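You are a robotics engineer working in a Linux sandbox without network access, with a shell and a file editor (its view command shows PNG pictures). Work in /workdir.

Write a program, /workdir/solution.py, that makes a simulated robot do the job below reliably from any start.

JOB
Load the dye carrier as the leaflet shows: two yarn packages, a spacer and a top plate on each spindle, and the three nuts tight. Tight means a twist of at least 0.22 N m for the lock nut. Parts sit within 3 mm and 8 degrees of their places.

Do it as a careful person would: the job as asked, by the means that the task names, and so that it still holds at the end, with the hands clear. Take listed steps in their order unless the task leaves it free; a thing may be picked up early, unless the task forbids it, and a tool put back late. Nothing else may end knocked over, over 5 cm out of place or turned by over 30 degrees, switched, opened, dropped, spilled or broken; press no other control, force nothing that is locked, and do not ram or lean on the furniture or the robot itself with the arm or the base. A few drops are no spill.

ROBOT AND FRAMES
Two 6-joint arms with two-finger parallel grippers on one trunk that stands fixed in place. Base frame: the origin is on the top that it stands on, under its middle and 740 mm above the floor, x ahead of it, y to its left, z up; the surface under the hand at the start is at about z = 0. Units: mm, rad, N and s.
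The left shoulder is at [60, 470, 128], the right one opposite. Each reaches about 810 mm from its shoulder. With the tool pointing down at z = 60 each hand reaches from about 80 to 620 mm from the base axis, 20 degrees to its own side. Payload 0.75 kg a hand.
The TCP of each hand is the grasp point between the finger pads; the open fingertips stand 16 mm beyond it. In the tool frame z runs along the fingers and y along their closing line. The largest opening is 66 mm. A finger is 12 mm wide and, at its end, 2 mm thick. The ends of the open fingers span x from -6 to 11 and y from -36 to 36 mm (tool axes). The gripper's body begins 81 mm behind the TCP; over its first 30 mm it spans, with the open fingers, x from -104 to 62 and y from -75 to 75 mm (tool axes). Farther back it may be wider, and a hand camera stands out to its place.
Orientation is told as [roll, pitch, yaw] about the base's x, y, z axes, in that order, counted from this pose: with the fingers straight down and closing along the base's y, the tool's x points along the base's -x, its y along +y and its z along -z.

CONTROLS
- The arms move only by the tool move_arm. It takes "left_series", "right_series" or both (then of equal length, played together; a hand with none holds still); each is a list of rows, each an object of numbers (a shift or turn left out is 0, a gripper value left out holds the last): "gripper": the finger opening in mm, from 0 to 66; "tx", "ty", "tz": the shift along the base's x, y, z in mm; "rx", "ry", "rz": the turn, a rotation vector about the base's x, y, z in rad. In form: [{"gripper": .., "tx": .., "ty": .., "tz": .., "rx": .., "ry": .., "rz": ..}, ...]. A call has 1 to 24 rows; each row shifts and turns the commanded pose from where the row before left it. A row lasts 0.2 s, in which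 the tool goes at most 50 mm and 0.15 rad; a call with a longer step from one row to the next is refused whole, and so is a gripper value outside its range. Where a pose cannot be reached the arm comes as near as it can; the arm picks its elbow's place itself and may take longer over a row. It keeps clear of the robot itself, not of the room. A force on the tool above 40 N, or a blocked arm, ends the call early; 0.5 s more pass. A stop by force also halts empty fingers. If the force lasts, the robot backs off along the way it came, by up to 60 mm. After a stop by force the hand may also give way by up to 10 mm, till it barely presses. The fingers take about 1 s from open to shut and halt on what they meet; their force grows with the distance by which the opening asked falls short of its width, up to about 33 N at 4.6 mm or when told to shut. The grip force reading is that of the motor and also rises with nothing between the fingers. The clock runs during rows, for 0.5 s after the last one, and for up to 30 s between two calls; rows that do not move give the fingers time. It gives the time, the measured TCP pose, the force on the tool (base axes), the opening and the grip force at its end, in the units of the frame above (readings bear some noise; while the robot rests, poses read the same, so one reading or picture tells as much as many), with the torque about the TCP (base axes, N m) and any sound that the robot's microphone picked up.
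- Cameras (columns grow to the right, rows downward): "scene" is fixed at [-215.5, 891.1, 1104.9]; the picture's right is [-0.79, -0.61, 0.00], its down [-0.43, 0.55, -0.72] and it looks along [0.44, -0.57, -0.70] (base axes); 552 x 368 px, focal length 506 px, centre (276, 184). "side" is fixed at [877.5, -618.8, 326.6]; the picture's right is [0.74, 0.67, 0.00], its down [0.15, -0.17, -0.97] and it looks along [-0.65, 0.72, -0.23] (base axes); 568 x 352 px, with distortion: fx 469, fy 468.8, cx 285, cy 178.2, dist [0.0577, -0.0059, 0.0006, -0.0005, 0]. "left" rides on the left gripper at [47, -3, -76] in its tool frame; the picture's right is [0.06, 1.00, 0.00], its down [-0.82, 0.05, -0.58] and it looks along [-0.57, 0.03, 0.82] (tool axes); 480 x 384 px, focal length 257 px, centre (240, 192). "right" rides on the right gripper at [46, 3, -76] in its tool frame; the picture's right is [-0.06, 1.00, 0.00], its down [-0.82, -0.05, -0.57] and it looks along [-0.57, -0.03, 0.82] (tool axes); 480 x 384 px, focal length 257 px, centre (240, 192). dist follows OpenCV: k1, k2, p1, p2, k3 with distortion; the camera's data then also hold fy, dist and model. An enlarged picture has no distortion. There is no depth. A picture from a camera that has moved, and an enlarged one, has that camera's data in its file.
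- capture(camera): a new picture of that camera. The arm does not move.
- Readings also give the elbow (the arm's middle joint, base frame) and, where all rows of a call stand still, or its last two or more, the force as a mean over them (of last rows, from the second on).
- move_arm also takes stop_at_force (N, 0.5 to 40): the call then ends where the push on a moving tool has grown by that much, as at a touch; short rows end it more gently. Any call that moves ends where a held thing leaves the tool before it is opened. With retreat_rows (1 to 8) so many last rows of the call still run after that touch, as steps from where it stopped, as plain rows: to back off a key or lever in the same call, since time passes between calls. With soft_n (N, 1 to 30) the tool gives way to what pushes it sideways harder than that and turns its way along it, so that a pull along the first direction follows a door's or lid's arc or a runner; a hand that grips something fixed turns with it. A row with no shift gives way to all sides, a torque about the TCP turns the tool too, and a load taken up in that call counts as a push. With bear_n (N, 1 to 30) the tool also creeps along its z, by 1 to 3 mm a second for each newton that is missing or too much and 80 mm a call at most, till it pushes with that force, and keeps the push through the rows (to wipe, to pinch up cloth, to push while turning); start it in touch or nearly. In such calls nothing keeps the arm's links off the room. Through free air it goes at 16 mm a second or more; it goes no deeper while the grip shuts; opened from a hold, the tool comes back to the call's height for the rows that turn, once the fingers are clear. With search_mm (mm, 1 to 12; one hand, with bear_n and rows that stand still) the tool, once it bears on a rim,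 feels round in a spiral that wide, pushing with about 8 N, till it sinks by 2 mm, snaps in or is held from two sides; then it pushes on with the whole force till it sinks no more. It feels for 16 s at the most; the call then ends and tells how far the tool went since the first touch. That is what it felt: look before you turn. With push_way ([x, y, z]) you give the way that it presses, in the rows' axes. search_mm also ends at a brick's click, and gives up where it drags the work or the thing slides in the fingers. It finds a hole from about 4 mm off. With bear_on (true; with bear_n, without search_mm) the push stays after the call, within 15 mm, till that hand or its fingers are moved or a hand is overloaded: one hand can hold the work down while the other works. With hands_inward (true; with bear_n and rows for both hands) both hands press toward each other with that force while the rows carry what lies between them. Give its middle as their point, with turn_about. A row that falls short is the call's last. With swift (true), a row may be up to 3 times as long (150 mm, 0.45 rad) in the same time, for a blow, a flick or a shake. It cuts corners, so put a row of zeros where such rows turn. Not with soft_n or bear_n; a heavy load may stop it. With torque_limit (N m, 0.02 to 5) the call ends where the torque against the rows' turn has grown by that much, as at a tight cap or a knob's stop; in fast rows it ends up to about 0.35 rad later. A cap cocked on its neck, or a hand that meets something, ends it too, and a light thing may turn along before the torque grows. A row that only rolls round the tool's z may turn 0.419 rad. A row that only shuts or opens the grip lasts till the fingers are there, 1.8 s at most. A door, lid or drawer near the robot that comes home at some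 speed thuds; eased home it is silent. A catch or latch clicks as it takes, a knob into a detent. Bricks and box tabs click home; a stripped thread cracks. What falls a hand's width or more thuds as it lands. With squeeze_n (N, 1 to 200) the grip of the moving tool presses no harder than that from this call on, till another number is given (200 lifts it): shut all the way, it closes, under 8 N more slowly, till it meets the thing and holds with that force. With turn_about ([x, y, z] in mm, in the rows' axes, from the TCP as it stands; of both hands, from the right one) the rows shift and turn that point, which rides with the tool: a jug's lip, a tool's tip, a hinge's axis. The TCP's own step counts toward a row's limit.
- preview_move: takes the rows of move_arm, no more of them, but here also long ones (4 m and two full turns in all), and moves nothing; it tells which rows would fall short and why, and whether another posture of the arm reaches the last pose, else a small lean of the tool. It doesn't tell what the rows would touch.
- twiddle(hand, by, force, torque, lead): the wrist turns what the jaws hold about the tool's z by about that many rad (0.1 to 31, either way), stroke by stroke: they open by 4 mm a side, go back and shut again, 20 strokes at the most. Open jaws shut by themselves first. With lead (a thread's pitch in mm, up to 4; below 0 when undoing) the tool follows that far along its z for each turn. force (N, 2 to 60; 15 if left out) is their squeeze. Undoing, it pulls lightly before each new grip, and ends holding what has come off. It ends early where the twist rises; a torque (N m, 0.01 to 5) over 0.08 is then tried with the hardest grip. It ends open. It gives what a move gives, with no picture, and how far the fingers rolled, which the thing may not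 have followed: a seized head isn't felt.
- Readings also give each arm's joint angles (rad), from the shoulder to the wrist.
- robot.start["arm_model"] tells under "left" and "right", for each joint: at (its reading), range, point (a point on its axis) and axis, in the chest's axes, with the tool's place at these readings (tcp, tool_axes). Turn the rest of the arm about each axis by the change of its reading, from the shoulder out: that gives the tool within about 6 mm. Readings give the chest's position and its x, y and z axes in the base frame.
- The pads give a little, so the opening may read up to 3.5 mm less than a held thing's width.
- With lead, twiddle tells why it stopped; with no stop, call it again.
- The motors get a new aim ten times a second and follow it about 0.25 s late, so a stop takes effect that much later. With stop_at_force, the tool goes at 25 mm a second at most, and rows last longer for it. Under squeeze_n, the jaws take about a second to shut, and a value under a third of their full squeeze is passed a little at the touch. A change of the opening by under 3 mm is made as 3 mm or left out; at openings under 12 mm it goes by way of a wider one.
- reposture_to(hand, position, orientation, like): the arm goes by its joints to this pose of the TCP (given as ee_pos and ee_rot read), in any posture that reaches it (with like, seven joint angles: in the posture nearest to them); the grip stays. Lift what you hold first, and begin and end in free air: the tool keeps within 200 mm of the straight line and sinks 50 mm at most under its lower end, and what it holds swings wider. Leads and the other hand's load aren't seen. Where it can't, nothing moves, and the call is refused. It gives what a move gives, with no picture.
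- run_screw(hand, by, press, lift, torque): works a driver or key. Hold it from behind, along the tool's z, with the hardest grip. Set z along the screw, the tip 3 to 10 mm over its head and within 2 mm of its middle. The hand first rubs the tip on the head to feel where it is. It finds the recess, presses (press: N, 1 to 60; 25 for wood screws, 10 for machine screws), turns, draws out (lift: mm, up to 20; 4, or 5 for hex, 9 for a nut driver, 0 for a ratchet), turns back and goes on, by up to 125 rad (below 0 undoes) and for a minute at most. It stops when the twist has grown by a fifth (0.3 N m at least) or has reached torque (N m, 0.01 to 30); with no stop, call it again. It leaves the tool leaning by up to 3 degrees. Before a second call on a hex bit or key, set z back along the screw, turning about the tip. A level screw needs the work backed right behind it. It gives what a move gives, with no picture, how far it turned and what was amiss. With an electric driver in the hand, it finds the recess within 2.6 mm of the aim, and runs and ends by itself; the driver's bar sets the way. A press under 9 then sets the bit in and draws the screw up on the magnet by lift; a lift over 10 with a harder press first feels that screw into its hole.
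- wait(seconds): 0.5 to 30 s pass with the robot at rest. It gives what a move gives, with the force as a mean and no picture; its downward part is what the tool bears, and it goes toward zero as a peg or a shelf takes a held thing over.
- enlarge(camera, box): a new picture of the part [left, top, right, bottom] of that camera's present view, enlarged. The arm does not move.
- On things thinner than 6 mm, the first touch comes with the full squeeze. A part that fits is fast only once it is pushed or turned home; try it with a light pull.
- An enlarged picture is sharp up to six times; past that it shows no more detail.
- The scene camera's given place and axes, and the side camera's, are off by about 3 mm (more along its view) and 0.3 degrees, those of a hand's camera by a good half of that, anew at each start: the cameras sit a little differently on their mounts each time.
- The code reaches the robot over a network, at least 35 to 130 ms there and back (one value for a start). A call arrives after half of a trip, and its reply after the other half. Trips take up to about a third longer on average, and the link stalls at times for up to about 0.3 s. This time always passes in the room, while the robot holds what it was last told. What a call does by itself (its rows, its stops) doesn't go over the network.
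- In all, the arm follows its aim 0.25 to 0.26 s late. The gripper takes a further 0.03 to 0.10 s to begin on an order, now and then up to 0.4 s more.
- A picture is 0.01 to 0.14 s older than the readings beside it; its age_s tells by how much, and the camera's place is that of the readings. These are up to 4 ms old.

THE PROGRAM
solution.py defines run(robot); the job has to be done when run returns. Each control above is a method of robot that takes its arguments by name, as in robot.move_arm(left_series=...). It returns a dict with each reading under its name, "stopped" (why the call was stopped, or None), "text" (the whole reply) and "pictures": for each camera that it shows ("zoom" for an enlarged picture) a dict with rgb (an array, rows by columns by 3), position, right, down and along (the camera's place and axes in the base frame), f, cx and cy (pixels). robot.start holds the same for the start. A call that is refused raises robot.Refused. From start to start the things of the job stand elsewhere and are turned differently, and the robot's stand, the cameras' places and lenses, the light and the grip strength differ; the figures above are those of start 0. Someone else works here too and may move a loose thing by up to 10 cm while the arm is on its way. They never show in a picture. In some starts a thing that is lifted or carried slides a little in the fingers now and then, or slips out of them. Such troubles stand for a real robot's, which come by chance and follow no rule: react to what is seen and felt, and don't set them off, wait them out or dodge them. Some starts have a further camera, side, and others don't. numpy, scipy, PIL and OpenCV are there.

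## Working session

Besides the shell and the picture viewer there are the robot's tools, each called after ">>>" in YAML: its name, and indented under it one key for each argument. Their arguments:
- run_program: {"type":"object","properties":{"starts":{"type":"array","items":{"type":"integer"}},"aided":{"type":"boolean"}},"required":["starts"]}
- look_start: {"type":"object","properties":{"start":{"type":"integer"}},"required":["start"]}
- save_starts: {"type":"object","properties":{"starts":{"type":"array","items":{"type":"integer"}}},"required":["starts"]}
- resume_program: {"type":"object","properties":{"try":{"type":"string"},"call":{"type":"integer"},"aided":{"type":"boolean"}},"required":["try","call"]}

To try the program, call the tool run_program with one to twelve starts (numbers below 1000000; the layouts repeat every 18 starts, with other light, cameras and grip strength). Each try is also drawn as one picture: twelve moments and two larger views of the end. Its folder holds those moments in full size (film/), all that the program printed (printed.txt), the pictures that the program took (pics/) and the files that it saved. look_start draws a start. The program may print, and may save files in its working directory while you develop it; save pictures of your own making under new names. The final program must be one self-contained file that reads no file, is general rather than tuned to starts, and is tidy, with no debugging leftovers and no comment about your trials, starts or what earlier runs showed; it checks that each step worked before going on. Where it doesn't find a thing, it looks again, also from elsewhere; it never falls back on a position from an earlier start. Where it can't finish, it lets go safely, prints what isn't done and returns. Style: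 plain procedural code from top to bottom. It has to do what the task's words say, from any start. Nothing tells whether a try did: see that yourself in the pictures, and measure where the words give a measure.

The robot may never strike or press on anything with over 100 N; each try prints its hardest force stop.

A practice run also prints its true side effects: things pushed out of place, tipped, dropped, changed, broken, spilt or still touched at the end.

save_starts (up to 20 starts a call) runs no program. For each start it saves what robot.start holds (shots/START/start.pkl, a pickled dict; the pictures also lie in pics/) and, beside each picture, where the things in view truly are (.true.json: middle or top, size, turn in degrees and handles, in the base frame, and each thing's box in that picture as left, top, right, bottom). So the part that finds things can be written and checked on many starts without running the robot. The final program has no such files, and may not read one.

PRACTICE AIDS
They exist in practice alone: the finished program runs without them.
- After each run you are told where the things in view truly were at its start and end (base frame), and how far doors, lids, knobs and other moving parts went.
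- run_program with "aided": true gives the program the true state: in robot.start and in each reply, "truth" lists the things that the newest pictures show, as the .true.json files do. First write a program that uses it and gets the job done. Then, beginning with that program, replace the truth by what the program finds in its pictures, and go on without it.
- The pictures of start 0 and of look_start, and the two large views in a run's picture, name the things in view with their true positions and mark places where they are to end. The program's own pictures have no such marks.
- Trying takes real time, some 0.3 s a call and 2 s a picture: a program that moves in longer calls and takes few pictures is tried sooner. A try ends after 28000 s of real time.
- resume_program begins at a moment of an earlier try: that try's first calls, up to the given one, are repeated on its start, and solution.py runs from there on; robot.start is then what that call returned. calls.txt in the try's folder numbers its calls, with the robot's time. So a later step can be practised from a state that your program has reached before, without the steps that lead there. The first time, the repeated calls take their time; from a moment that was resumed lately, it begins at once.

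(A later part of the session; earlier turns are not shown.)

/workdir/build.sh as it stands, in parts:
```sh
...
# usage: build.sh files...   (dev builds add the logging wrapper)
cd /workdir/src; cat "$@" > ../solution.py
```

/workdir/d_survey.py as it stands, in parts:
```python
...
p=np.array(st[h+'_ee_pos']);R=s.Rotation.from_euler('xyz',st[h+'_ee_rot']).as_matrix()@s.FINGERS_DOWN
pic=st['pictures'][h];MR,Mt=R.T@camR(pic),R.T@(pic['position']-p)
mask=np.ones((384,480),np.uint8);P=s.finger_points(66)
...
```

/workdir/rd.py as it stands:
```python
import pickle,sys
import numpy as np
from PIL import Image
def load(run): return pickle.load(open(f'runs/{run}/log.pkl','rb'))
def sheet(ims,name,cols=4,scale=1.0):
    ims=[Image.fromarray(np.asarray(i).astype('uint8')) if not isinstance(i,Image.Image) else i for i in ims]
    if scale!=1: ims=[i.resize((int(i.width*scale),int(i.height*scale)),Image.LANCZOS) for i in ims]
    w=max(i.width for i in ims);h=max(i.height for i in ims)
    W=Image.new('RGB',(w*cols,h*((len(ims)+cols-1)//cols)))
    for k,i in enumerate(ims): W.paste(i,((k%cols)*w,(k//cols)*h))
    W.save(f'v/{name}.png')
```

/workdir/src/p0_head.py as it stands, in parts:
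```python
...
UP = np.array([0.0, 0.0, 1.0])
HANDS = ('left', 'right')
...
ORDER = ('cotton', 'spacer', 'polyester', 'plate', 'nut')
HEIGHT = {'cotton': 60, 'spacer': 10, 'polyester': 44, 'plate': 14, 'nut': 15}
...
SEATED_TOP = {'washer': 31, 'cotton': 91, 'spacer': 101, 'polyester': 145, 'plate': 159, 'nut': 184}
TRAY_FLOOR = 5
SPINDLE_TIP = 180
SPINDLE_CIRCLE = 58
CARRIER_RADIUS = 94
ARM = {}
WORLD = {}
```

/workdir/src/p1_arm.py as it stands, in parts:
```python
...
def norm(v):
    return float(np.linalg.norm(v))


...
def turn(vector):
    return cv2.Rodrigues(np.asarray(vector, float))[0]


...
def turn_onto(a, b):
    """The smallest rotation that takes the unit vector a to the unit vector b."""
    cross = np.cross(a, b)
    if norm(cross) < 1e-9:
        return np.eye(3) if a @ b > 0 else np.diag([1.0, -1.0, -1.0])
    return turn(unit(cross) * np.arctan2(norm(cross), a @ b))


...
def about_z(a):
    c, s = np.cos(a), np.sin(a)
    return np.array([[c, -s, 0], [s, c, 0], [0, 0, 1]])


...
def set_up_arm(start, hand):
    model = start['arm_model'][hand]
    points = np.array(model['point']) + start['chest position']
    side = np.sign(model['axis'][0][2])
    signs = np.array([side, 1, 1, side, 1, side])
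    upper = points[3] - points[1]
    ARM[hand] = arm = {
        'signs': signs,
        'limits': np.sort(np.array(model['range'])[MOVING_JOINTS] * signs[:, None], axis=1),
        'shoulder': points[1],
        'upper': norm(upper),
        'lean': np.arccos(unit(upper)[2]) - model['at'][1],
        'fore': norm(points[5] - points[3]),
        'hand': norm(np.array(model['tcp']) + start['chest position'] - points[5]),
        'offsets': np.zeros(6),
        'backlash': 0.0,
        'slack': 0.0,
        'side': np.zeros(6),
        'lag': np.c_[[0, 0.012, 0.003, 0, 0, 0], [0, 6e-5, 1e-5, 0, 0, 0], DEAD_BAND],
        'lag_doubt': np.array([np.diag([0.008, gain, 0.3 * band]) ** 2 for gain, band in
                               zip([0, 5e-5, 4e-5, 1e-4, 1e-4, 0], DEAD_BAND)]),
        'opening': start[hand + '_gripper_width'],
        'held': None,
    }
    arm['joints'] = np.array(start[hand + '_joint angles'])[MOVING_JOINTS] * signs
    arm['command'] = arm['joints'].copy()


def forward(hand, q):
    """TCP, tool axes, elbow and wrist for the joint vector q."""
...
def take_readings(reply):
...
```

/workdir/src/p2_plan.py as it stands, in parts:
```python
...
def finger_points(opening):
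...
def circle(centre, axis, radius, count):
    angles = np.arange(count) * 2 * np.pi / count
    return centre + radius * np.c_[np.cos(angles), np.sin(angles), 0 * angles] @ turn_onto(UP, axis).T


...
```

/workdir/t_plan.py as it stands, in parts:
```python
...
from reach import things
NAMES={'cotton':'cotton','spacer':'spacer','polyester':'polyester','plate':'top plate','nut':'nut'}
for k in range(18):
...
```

View /workdir/v/s.png

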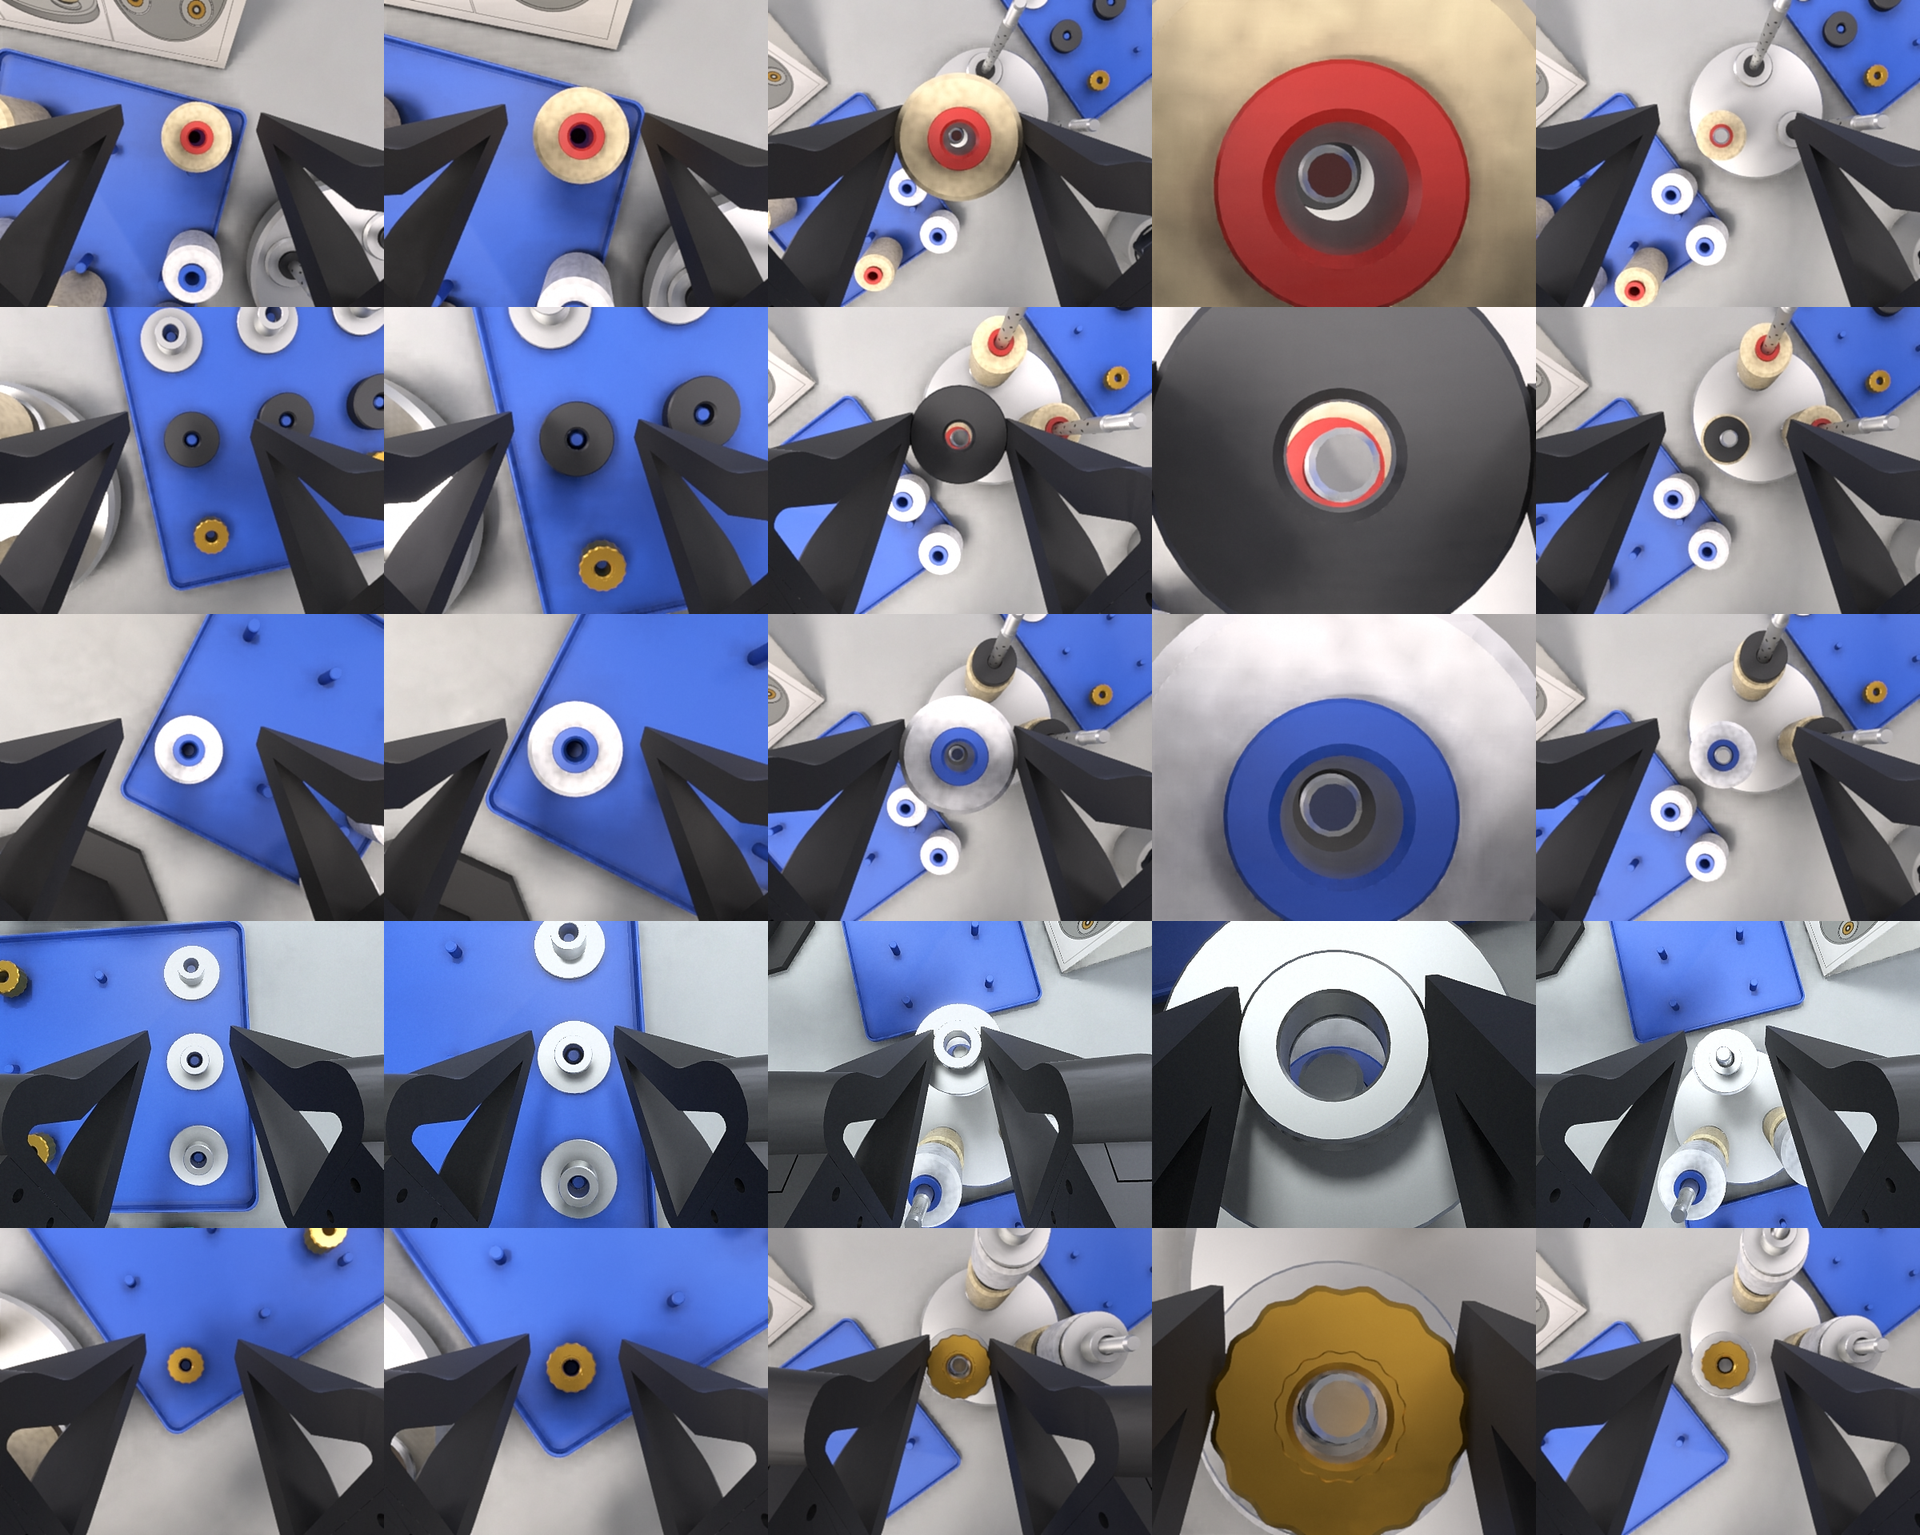

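```bash
cd /workdir; cat > src/p3_vision.py <<'E'
# ---------------------------------------------------------------- pictures

BLURS = (8.0, 4.0, 2.0, 1.0)


def make_view(hand, picture):
    """A hand camera's picture with the arm's state, the pixels free of the fingers and its edges."""
    arm = ARM[hand]
    tcp, axes = forward(hand, arm['joints'])[:2]
    given = Rotation.from_matrix(np.c_[picture['right'], picture['down'], picture['along']]).as_matrix()
    view = {'hand': hand, 'joints': arm['joints'].copy(), 'slack': arm['slack'], 'jitter': np.zeros(6),
            'mount': (axes.T @ (picture['position'] - tcp), axes.T @ given),
            'rgb': np.asarray(picture['rgb'], np.float32), 'f': picture['f'],
            'centre': np.array([picture['cx'], picture['cy']]) - 0.5}
    view['free'] = np.ones(view['rgb'].shape[:2], np.float32)
    fingers = (finger_points(arm['opening']) - view['mount'][0]) @ view['mount'][1]
    for points in (fingers[0::2], fingers[1::2]):
        points = points[points[:, 2] > 8]
        pixels = view['centre'] + view['f'] * points[:, :2] / points[:, 2:]
        cv2.fillConvexPoly(view['free'], cv2.convexHull(pixels.astype(np.int32)), 0)
    view['edges'] = edge_fields(view['rgb'], view['free'])
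    place_camera(view)
    return view


def place_camera(view):
    """Set the camera's true place and axes from the arm's present calibration."""
    arm = ARM[view['hand']]
    q = view['joints'] + view['jitter'] + arm['offsets'] - [arm['backlash'] * view['slack'], 0, 0, 0, 0, 0]
    tcp, axes = view['tool'] = forward(view['hand'], q)[:2]
    view['eye'] = tcp + axes @ (view['mount'][0] + arm['mount'][:3])
    view['axes'] = axes @ view['mount'][1] @ turn(arm['mount'][3:])


def project(view, points):
    local = (points - view['eye']) @ view['axes']
    return view['centre'] + view['f'] * local[..., :2] / np.maximum(local[..., 2:], 1e-3)


def point_at_height(view, pixel, height):
    ray = view['axes'] @ np.r_[(pixel - view['centre']) / view['f'], 1]
    return view['eye'] + ray * (height - view['eye'][2]) / ray[2]


def sample(image, pixels):
    pixels = np.clip(pixels, -9, 9000).astype(np.float32)
    return cv2.remap(image, pixels if pixels.ndim == 3 else pixels[None], None, cv2.INTER_LINEAR)


def edge_fields(rgb, free):
    """Thinned colour edges as vectors of their doubled angle, blurred from coarse to fine."""
    smooth = cv2.GaussianBlur(rgb, (0, 0), 0.8)
    dx, dy = (cv2.Scharr(smooth, -1, *way) / 32 for way in ((1, 0), (0, 1)))
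    cos, sin = (dx * dx - dy * dy).mean(axis=2), 2 * (dx * dy).mean(axis=2)
    power = np.hypot(cos, sin) + 1e-6
    angle = np.arctan2(sin, cos) / 2
    pixels = np.dstack(np.indices(power.shape)[::-1])
    across = np.dstack([np.cos(angle), np.sin(angle)])
    ridge = (power >= sample(power, pixels + across)) & (power > sample(power, pixels - across))
    strength = np.sqrt(power)
    weight = ridge * free * strength / (strength + 3 + 3 * np.median(strength))
    field = np.dstack([cos, sin]) * (weight / power)[..., None]
    return {blur: cv2.GaussianBlur(field, (0, 0), blur) * np.float32(2.5 * blur) for blur in BLURS}


# ---------------------------------------------------------------- fitting shapes to edges
# A shape is a list of upright tubes (x, y, bore, radius, low, high) and of circles (x, y, z, radius).

PROFILE = {
    'cotton': [(12.5, 0.3, 4), (24, 4, 56), (27, 7, 53)],
    'polyester': [(12.5, 0.3, 4), (24, 4, 40), (27, 7, 37)],
    'spacer': [(23, 0.5, 10)],
    'plate': [(12, 0.3, 11), (25, 11.3, 14)],
    'nut': [(14.5, 0.5, 10)],
}
BORE = {'cotton': 6.5, 'polyester': 6.5, 'spacer': 6.5, 'plate': 6.5, 'nut': 5.5}


def part_shape(kind, x=0, y=0, z=0):
    bore = BORE[kind]
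    tubes = [(x, y, bore, radius, z - low, z - high) for radius, high, low in PROFILE[kind]]
    return tubes, [(x, y, z, bore + 0.9), (x, y, z - 1, bore), (x, y, z + 1 - HEIGHT[kind], bore)]


def spindle_shape(x=0, y=0, z=0):
    """The free end of a spindle, with its tip at the given place."""
    return [(x, y, -1, 5, z - 23, z - 1)], [(x, y, z, 4)]


def spindle_offsets(yaw):
    return circle(np.zeros(3), UP, SPINDLE_CIRCLE, 3) @ about_z(yaw).T


def carrier_shape():
    tubes, circles = [(0, 0, -1, CARRIER_RADIUS, 4, 24)], []
    for (x, y, _), stack in zip(spindle_offsets(0), WORLD['stacks']):
        tubes += [(x, y, -1, 14, 28, 31), (x, y, -1, 6, 31, 157)]
        circles += [(x, y, 24, 26)]
        for more in [spindle_shape(x, y, SPINDLE_TIP)] + [part_shape(kind, x, y, SEATED_TOP[kind]) for kind in stack]:
            tubes += more[0]
            circles += more[1][:1]
    return tubes, circles


def unhidden(points, eye, tubes):
    """Which points can be seen from the eye past all the tubes."""
    seen = np.ones(len(points), bool)
    rays = eye - points
    for x, y, bore, radius, low, high in tubes:
        shares = np.clip(np.sort((np.array([low, high]) - points[:, 2:]) / (rays[:, 2:] + 1e-9), axis=1), 0, 1)
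        start = points[:, :2] - (x, y)
        nearest = -(start * rays[:, :2]).sum(axis=1) / ((rays[:, :2] ** 2).sum(axis=1) + 1e-9)
        apart = [np.hypot(*(start + share[:, None] * rays[:, :2]).T)
                 for share in (np.clip(nearest, *shares.T), *shares.T)]
        seen &= ~((shares[:, 1] > shares[:, 0] + 1e-4) & (apart[0] < radius - 0.02)
                  & (np.maximum(*apart[1:]) > bore + 0.02))
    return seen


def outline(shape, eye):
    """Points and directions of the shape's edges that can be seen from the eye, in the shape's frame."""
    tubes, circles = shape
    points, ways = [], []
    for x, y, z, radius in circles + [(x, y, z, radius) for x, y, _, radius, *ends in tubes for z in ends]:
        rim = circle(np.zeros(3), UP, 1, int(10 * np.sqrt(radius)))
        points.append((x, y, z) + radius * rim)
        ways.append(np.cross(UP, rim))
    for x, y, _, radius, low, high in tubes:
        away, count = norm(eye[:2] - (x, y)), int((high - low) / 4)
        if away > radius and count:
            for side in (-1, 1):
                angle = np.arctan2(eye[1] - y, eye[0] - x) + side * np.arccos(radius / away)
                foot = (x, y, 0) + radius * about_z(angle)[:, 0]
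                points.append(foot + np.linspace(low, high, count + 2)[1:-1, None] * UP)
                ways.append(np.tile(UP, (count, 1)))
    points, ways = np.vstack(points), np.vstack(ways)
    seen = unhidden(points, eye, tubes)
    return points[seen], ways[seen]


def edge_match(views, shape, place, frame, steps, blur):
    """The summed edge strength along the shape for each step (shift, turn), and how many points are in sight."""
    total, in_sight = np.zeros(len(steps)), 0
    turns = Rotation.from_rotvec(steps[:, 3:]).as_matrix() @ frame
    middle = steps.mean(axis=0)
    for view in views:
        points, ways = outline(shape, (view['eye'] - place - middle[:3]) @ turn(middle[3:]) @ frame)
        to_camera = (turns.transpose(0, 2, 1) @ view['axes']).astype(np.float32)
        local = points.astype(np.float32) @ to_camera + ((place + steps[:, None, :3] - view['eye']) @ view['axes'])
        flat = local[..., :2] / np.maximum(local[..., 2:], 1)
        pixels = view['centre'] + view['f'] * flat
        way = ways @ to_camera.mean(axis=0)
        way = way[:, :2] - flat.mean(axis=0) * way[:, 2:]
        angle = 2 * np.arctan2(way[:, 1], way[:, 0])
        field = sample(view['edges'][blur], pixels)
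        total -= field[..., 0] @ np.cos(angle) + field[..., 1] @ np.sin(angle)
        in_sight += sample(view['free'], pixels.mean(axis=0)).sum()
    return total, in_sight


def fit_shape(views, shape, place, frame, spread, count=240):
    """Search about a pose, `spread` wide in each of its six numbers, for the best match with the edges.

    Gives the place, the frame, the mean edge strength of the points in sight and their number.
    """
    spread = np.asarray(spread, float)
    reach = max(norm(spread[:2]) * view['f'] / norm(place - view['eye']) for view in views)
    random = np.random.default_rng(0)
    mean, root = np.zeros(6), np.eye(6)
    for blur in [blur for blur in BLURS if blur < max(reach / 2, 2.1)]:
        for _ in range(4):
            draws = random.standard_normal((count // 2, 6)) @ root.T
            draws = mean + np.vstack([draws, -draws])
            score = edge_match(views, shape, place, frame, draws * spread, blur)[0]
            best = draws[np.argsort(0.3 * (draws ** 2).sum(axis=1) - score)[:count // 10]]
            root = np.linalg.cholesky((best - mean).T @ (best - mean) / len(best) + 0.05 * root @ root.T)
            mean = best.mean(axis=0)
    step = mean * spread
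    score, in_sight = edge_match(views, shape, place, frame, step[None], BLURS[-1])
    return place + step[:3], turn(step[3:]) @ frame, score[0] / max(in_sight, 1), in_sight


def fit_part(views, kind, top, axis=UP, shift=3.0, rise=3.0, lean=0.12):
    spread = [shift, shift, rise, lean, lean, 0]
    top, frame, quality, in_sight = fit_shape(views, part_shape(kind), top, turn_onto(UP, axis), spread)
    return {'kind': kind, 'top': top, 'axis': frame[:, 2], 'quality': quality, 'in_sight': in_sight}


# ---------------------------------------------------------------- finding parts by colour

def ramp(value, low, high):
    return np.clip((value - low) / (high - low), 0, 1)


def colour_rings(view, kind):
    """What a part looks like from above, as (likeness of each pixel, inner radius, outer radius)."""
    red, green, blue = view['rgb'].transpose(2, 0, 1) / 255
    light = view['rgb'].max(axis=2) / 255
    is_red = ramp((red - np.maximum(green, blue)) / (light + 0.08), 0.2, 0.35)
    is_blue = ramp((blue - np.maximum(red, green)) / (light + 0.08), 0.15, 0.3)
    is_pale = ramp(red, 0.3, 0.45) * (1 - is_blue)
    if kind == 'cotton':
        return [(is_red, 7, 12), (is_pale * (1 - is_red), 15, 23)]
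    if kind == 'polyester':
        return [(is_blue, 7, 12), (is_pale, 15, 23)]
    if kind == 'spacer':
        is_dark = (1 - ramp(light, 0.42, 0.55)) * (1 - is_blue) * (1 - ramp(green - red, 0.05, 0.1))
        return [(is_dark, 9, 21), (np.maximum(is_blue, ramp(light, 0.35, 0.5)), 26, 31)]
    if kind == 'plate':
        return [(is_pale, 13, 23), (is_blue, 27, 31)]
    is_gold = ramp((np.minimum(red, 1.25 * green) - blue) / (light + 0.08), 0.3, 0.45)
    is_gold = np.maximum(is_gold, ramp(green, 0.95, 0.99))
    return [(is_gold, 7, 13), (1 - is_gold, 18, 22)]


def colour_candidates(view, kind):
    """Places in the work area where the colours fit a part that stands on a tray or on the table."""
    cell = 1.5
    grid = np.stack(np.broadcast_arrays(np.arange(20, 600, cell)[:, None], np.arange(-560, 560, cell),
                                        HEIGHT[kind] + TRAY_FLOOR - 1), axis=-1)
    pixels = project(view, grid)
    free, likeness = sample(view['free'], pixels), 1
    for image, inner, outer in colour_rings(view, kind):
        half = int(outer / cell) + 1
        radii = cell * np.hypot(*np.mgrid[-half:half + 1, -half:half + 1])
        ring = ((radii >= inner) & (radii <= outer)).astype(np.float32)
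        ring /= ring.sum()
        likeness *= (cv2.filter2D(sample(image, pixels) * free, -1, ring)
                     / np.maximum(cv2.filter2D(free, -1, ring), 0.7))
    likeness = cv2.GaussianBlur(likeness, (0, 0), 1)
    found = []
    while likeness.max() > 0.45 and len(found) < 8:
        i, j = np.unravel_index(likeness.argmax(), likeness.shape)
        found.append((grid[i, j], likeness[i, j]))
        cv2.circle(likeness, (int(j), int(i)), 16, 0, -1)
    return found

E
sed -i "s/        'offsets': np.zeros(6),/        'offsets': np.zeros(6),\n        'mount': np.zeros(6),/" src/p1_arm.py
cat > dv.py <<'E'
import pickle,time,sys,glob
import numpy as np
from rd import load,sheet
src=''.join(open(f'/workdir/src/{f}').read() for f in sorted(__import__('os').listdir('/workdir/src')) if f.startswith('p'))
exec(compile(src,'all','exec'),globals())
np.set_printoptions(suppress=True,linewidth=200,precision=2)
NAMES={'cotton':'cotton','spacer':'spacer','polyester':'polyester','plate':'top plate','nut':'nut'}
SURV=['011_start18']+[f'012_start{s}' for s in (19,20,21,22,23,25,26,28)]
def replay(run,cal=None,only=None):
    L=load(run);st=L[0][2];views=[]
    for h in HANDS:
        set_up_arm(st,h)
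        if cal: ARM[h].update(cal[h])
    WORLD.update(stacks=[[],[],[]],loose=[],spindles=None)
    truth=st.get('truth')
    for i,(n,k,r) in enumerate(L):
        if 'left_joint angles' in r: take_readings(r)
        truth=r.get('truth',truth)
        if only is not None and i not in only: continue
        for c,p in r.get('pictures',{}).items():
            h=k.get('camera',c)
            if h in HANDS:
                v=make_view(h,p);v['call']=i;v['truth']=truth;v['opening']=ARM[h]['opening'];views.append(v)
    return views
def alltruth(views):
    d={}
    for v in views:
        for t in v['truth'] or []: d[(t['name'],tuple(t['centre']))]=t
    return list(d.values())
def tops(T,kind): return np.array([np.array(t['centre'])+[0,0,HEIGHT[kind]/2] for t in T if NAMES[kind] in t['name']])
def overlay(v,shape,place,frame,im=None,s=1,col=(0,255,0)):
    if im is None: im=cv2.resize(v['rgb'],None,fx=s,fy=s,interpolation=cv2.INTER_CUBIC).clip(0,255).astype(np.uint8)
    P,_=outline(shape,(v['eye']-place)@frame)
    for u in (project(v,P@frame.T+place)+.5)*s-.5:
        if abs(u).max()<5000: cv2.circle(im,tuple(int(x) for x in np.round(u*16)),12,col,-1,cv2.LINE_AA,4)
    return im
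def crop(im,u,h):
    return cv2.getRectSubPix(im,(2*h,2*h),(float(u[0]),float(u[1])))
E
cat > /tmp/s.py <<'E'
from dv import *
import pickle
for run in SURV:
    t0=time.time();V=replay(run);T=alltruth(V);D=[]
    for i,v in enumerate(V):
        for kind in ORDER:
            for p,l in colour_candidates(v,kind):
                f=fit_part([v],kind,p,shift=2,rise=6)
                D.append((i,kind,l,f,project(v,f['top']),np.hypot(*(tops(T,kind)-f['top'])[:,:2].T).min()))
    print(run,len(V),len(D),time.time()-t0)
    pickle.dump(D,open(f'/tmp/D_{run}.pkl','wb'))
E
PYTHONPATH=/workdir python3 /tmp/s.py
```

```text
Traceback (most recent call last):
  File "/tmp/s.py", line 1, in <module>
    from dv import *
  File "/workdir/dv.py", line 5, in <module>
    exec(compile(src,'all','exec'),globals())
    ~~~~^^^^^^^^^^^^^^^^^^^^^^^^^^^^^^^^^^^^^
  File "all", line 5, in <module>
    exec(compile(src,'all','exec'),globals())
    ^^^^^^^^^^
ModuleNotFoundError: No module named 'cv2'
```

```bash
cd /workdir; python3 /tmp/s.py
```

```text
011_start18 12 232 51.65145707130432
012_start19 14 245 56.86521935462952
012_start20 14 258 57.291038274765015
012_start21 14 258 57.4966938495636
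012_start22 14 270 46.41631102561951
012_start23 14 222 51.07331085205078
012_start25 14 236 52.94120740890503
012_start26 14 234 53.136518239974976
012_start28 14 251 55.68679761886597
```

```bash
cd /workdir; cat > /tmp/s.py <<'E'
from dv import *
import pickle
rows={k:[] for k in ORDER}
for run in SURV:
    V=replay(run);D=pickle.load(open(f'/tmp/D_{run}.pkl','rb'))
    for i,kind,l,f,u,d in D:
        rows[kind].append((f['quality'],l,f['in_sight'],d,crop(V[i]['rgb'],u,24).clip(0,255).astype(np.uint8)))
pickle.dump(rows,open('/tmp/rows.pkl','wb'))
ims=[]
for k in ORDER:
    R=sorted(rows[k],key=lambda r:-r[0]);print(k,len(R))
    for j in np.linspace(0,len(R)-1,78).astype(int):
        q,l,n,d,im=R[j];im=cv2.resize(im,(72,72));im=np.vstack([im,np.zeros((14,72,3),np.uint8)])
        cv2.putText(im,'%.2f %.2f'%(q,l),(0,83),0,.4,(255,255,0));ims.append(im)
sheet(ims,'s',26)
E
python3 /tmp/s.py
```

```text
cotton 133
spacer 629
polyester 772
plate 346
nut 326
```

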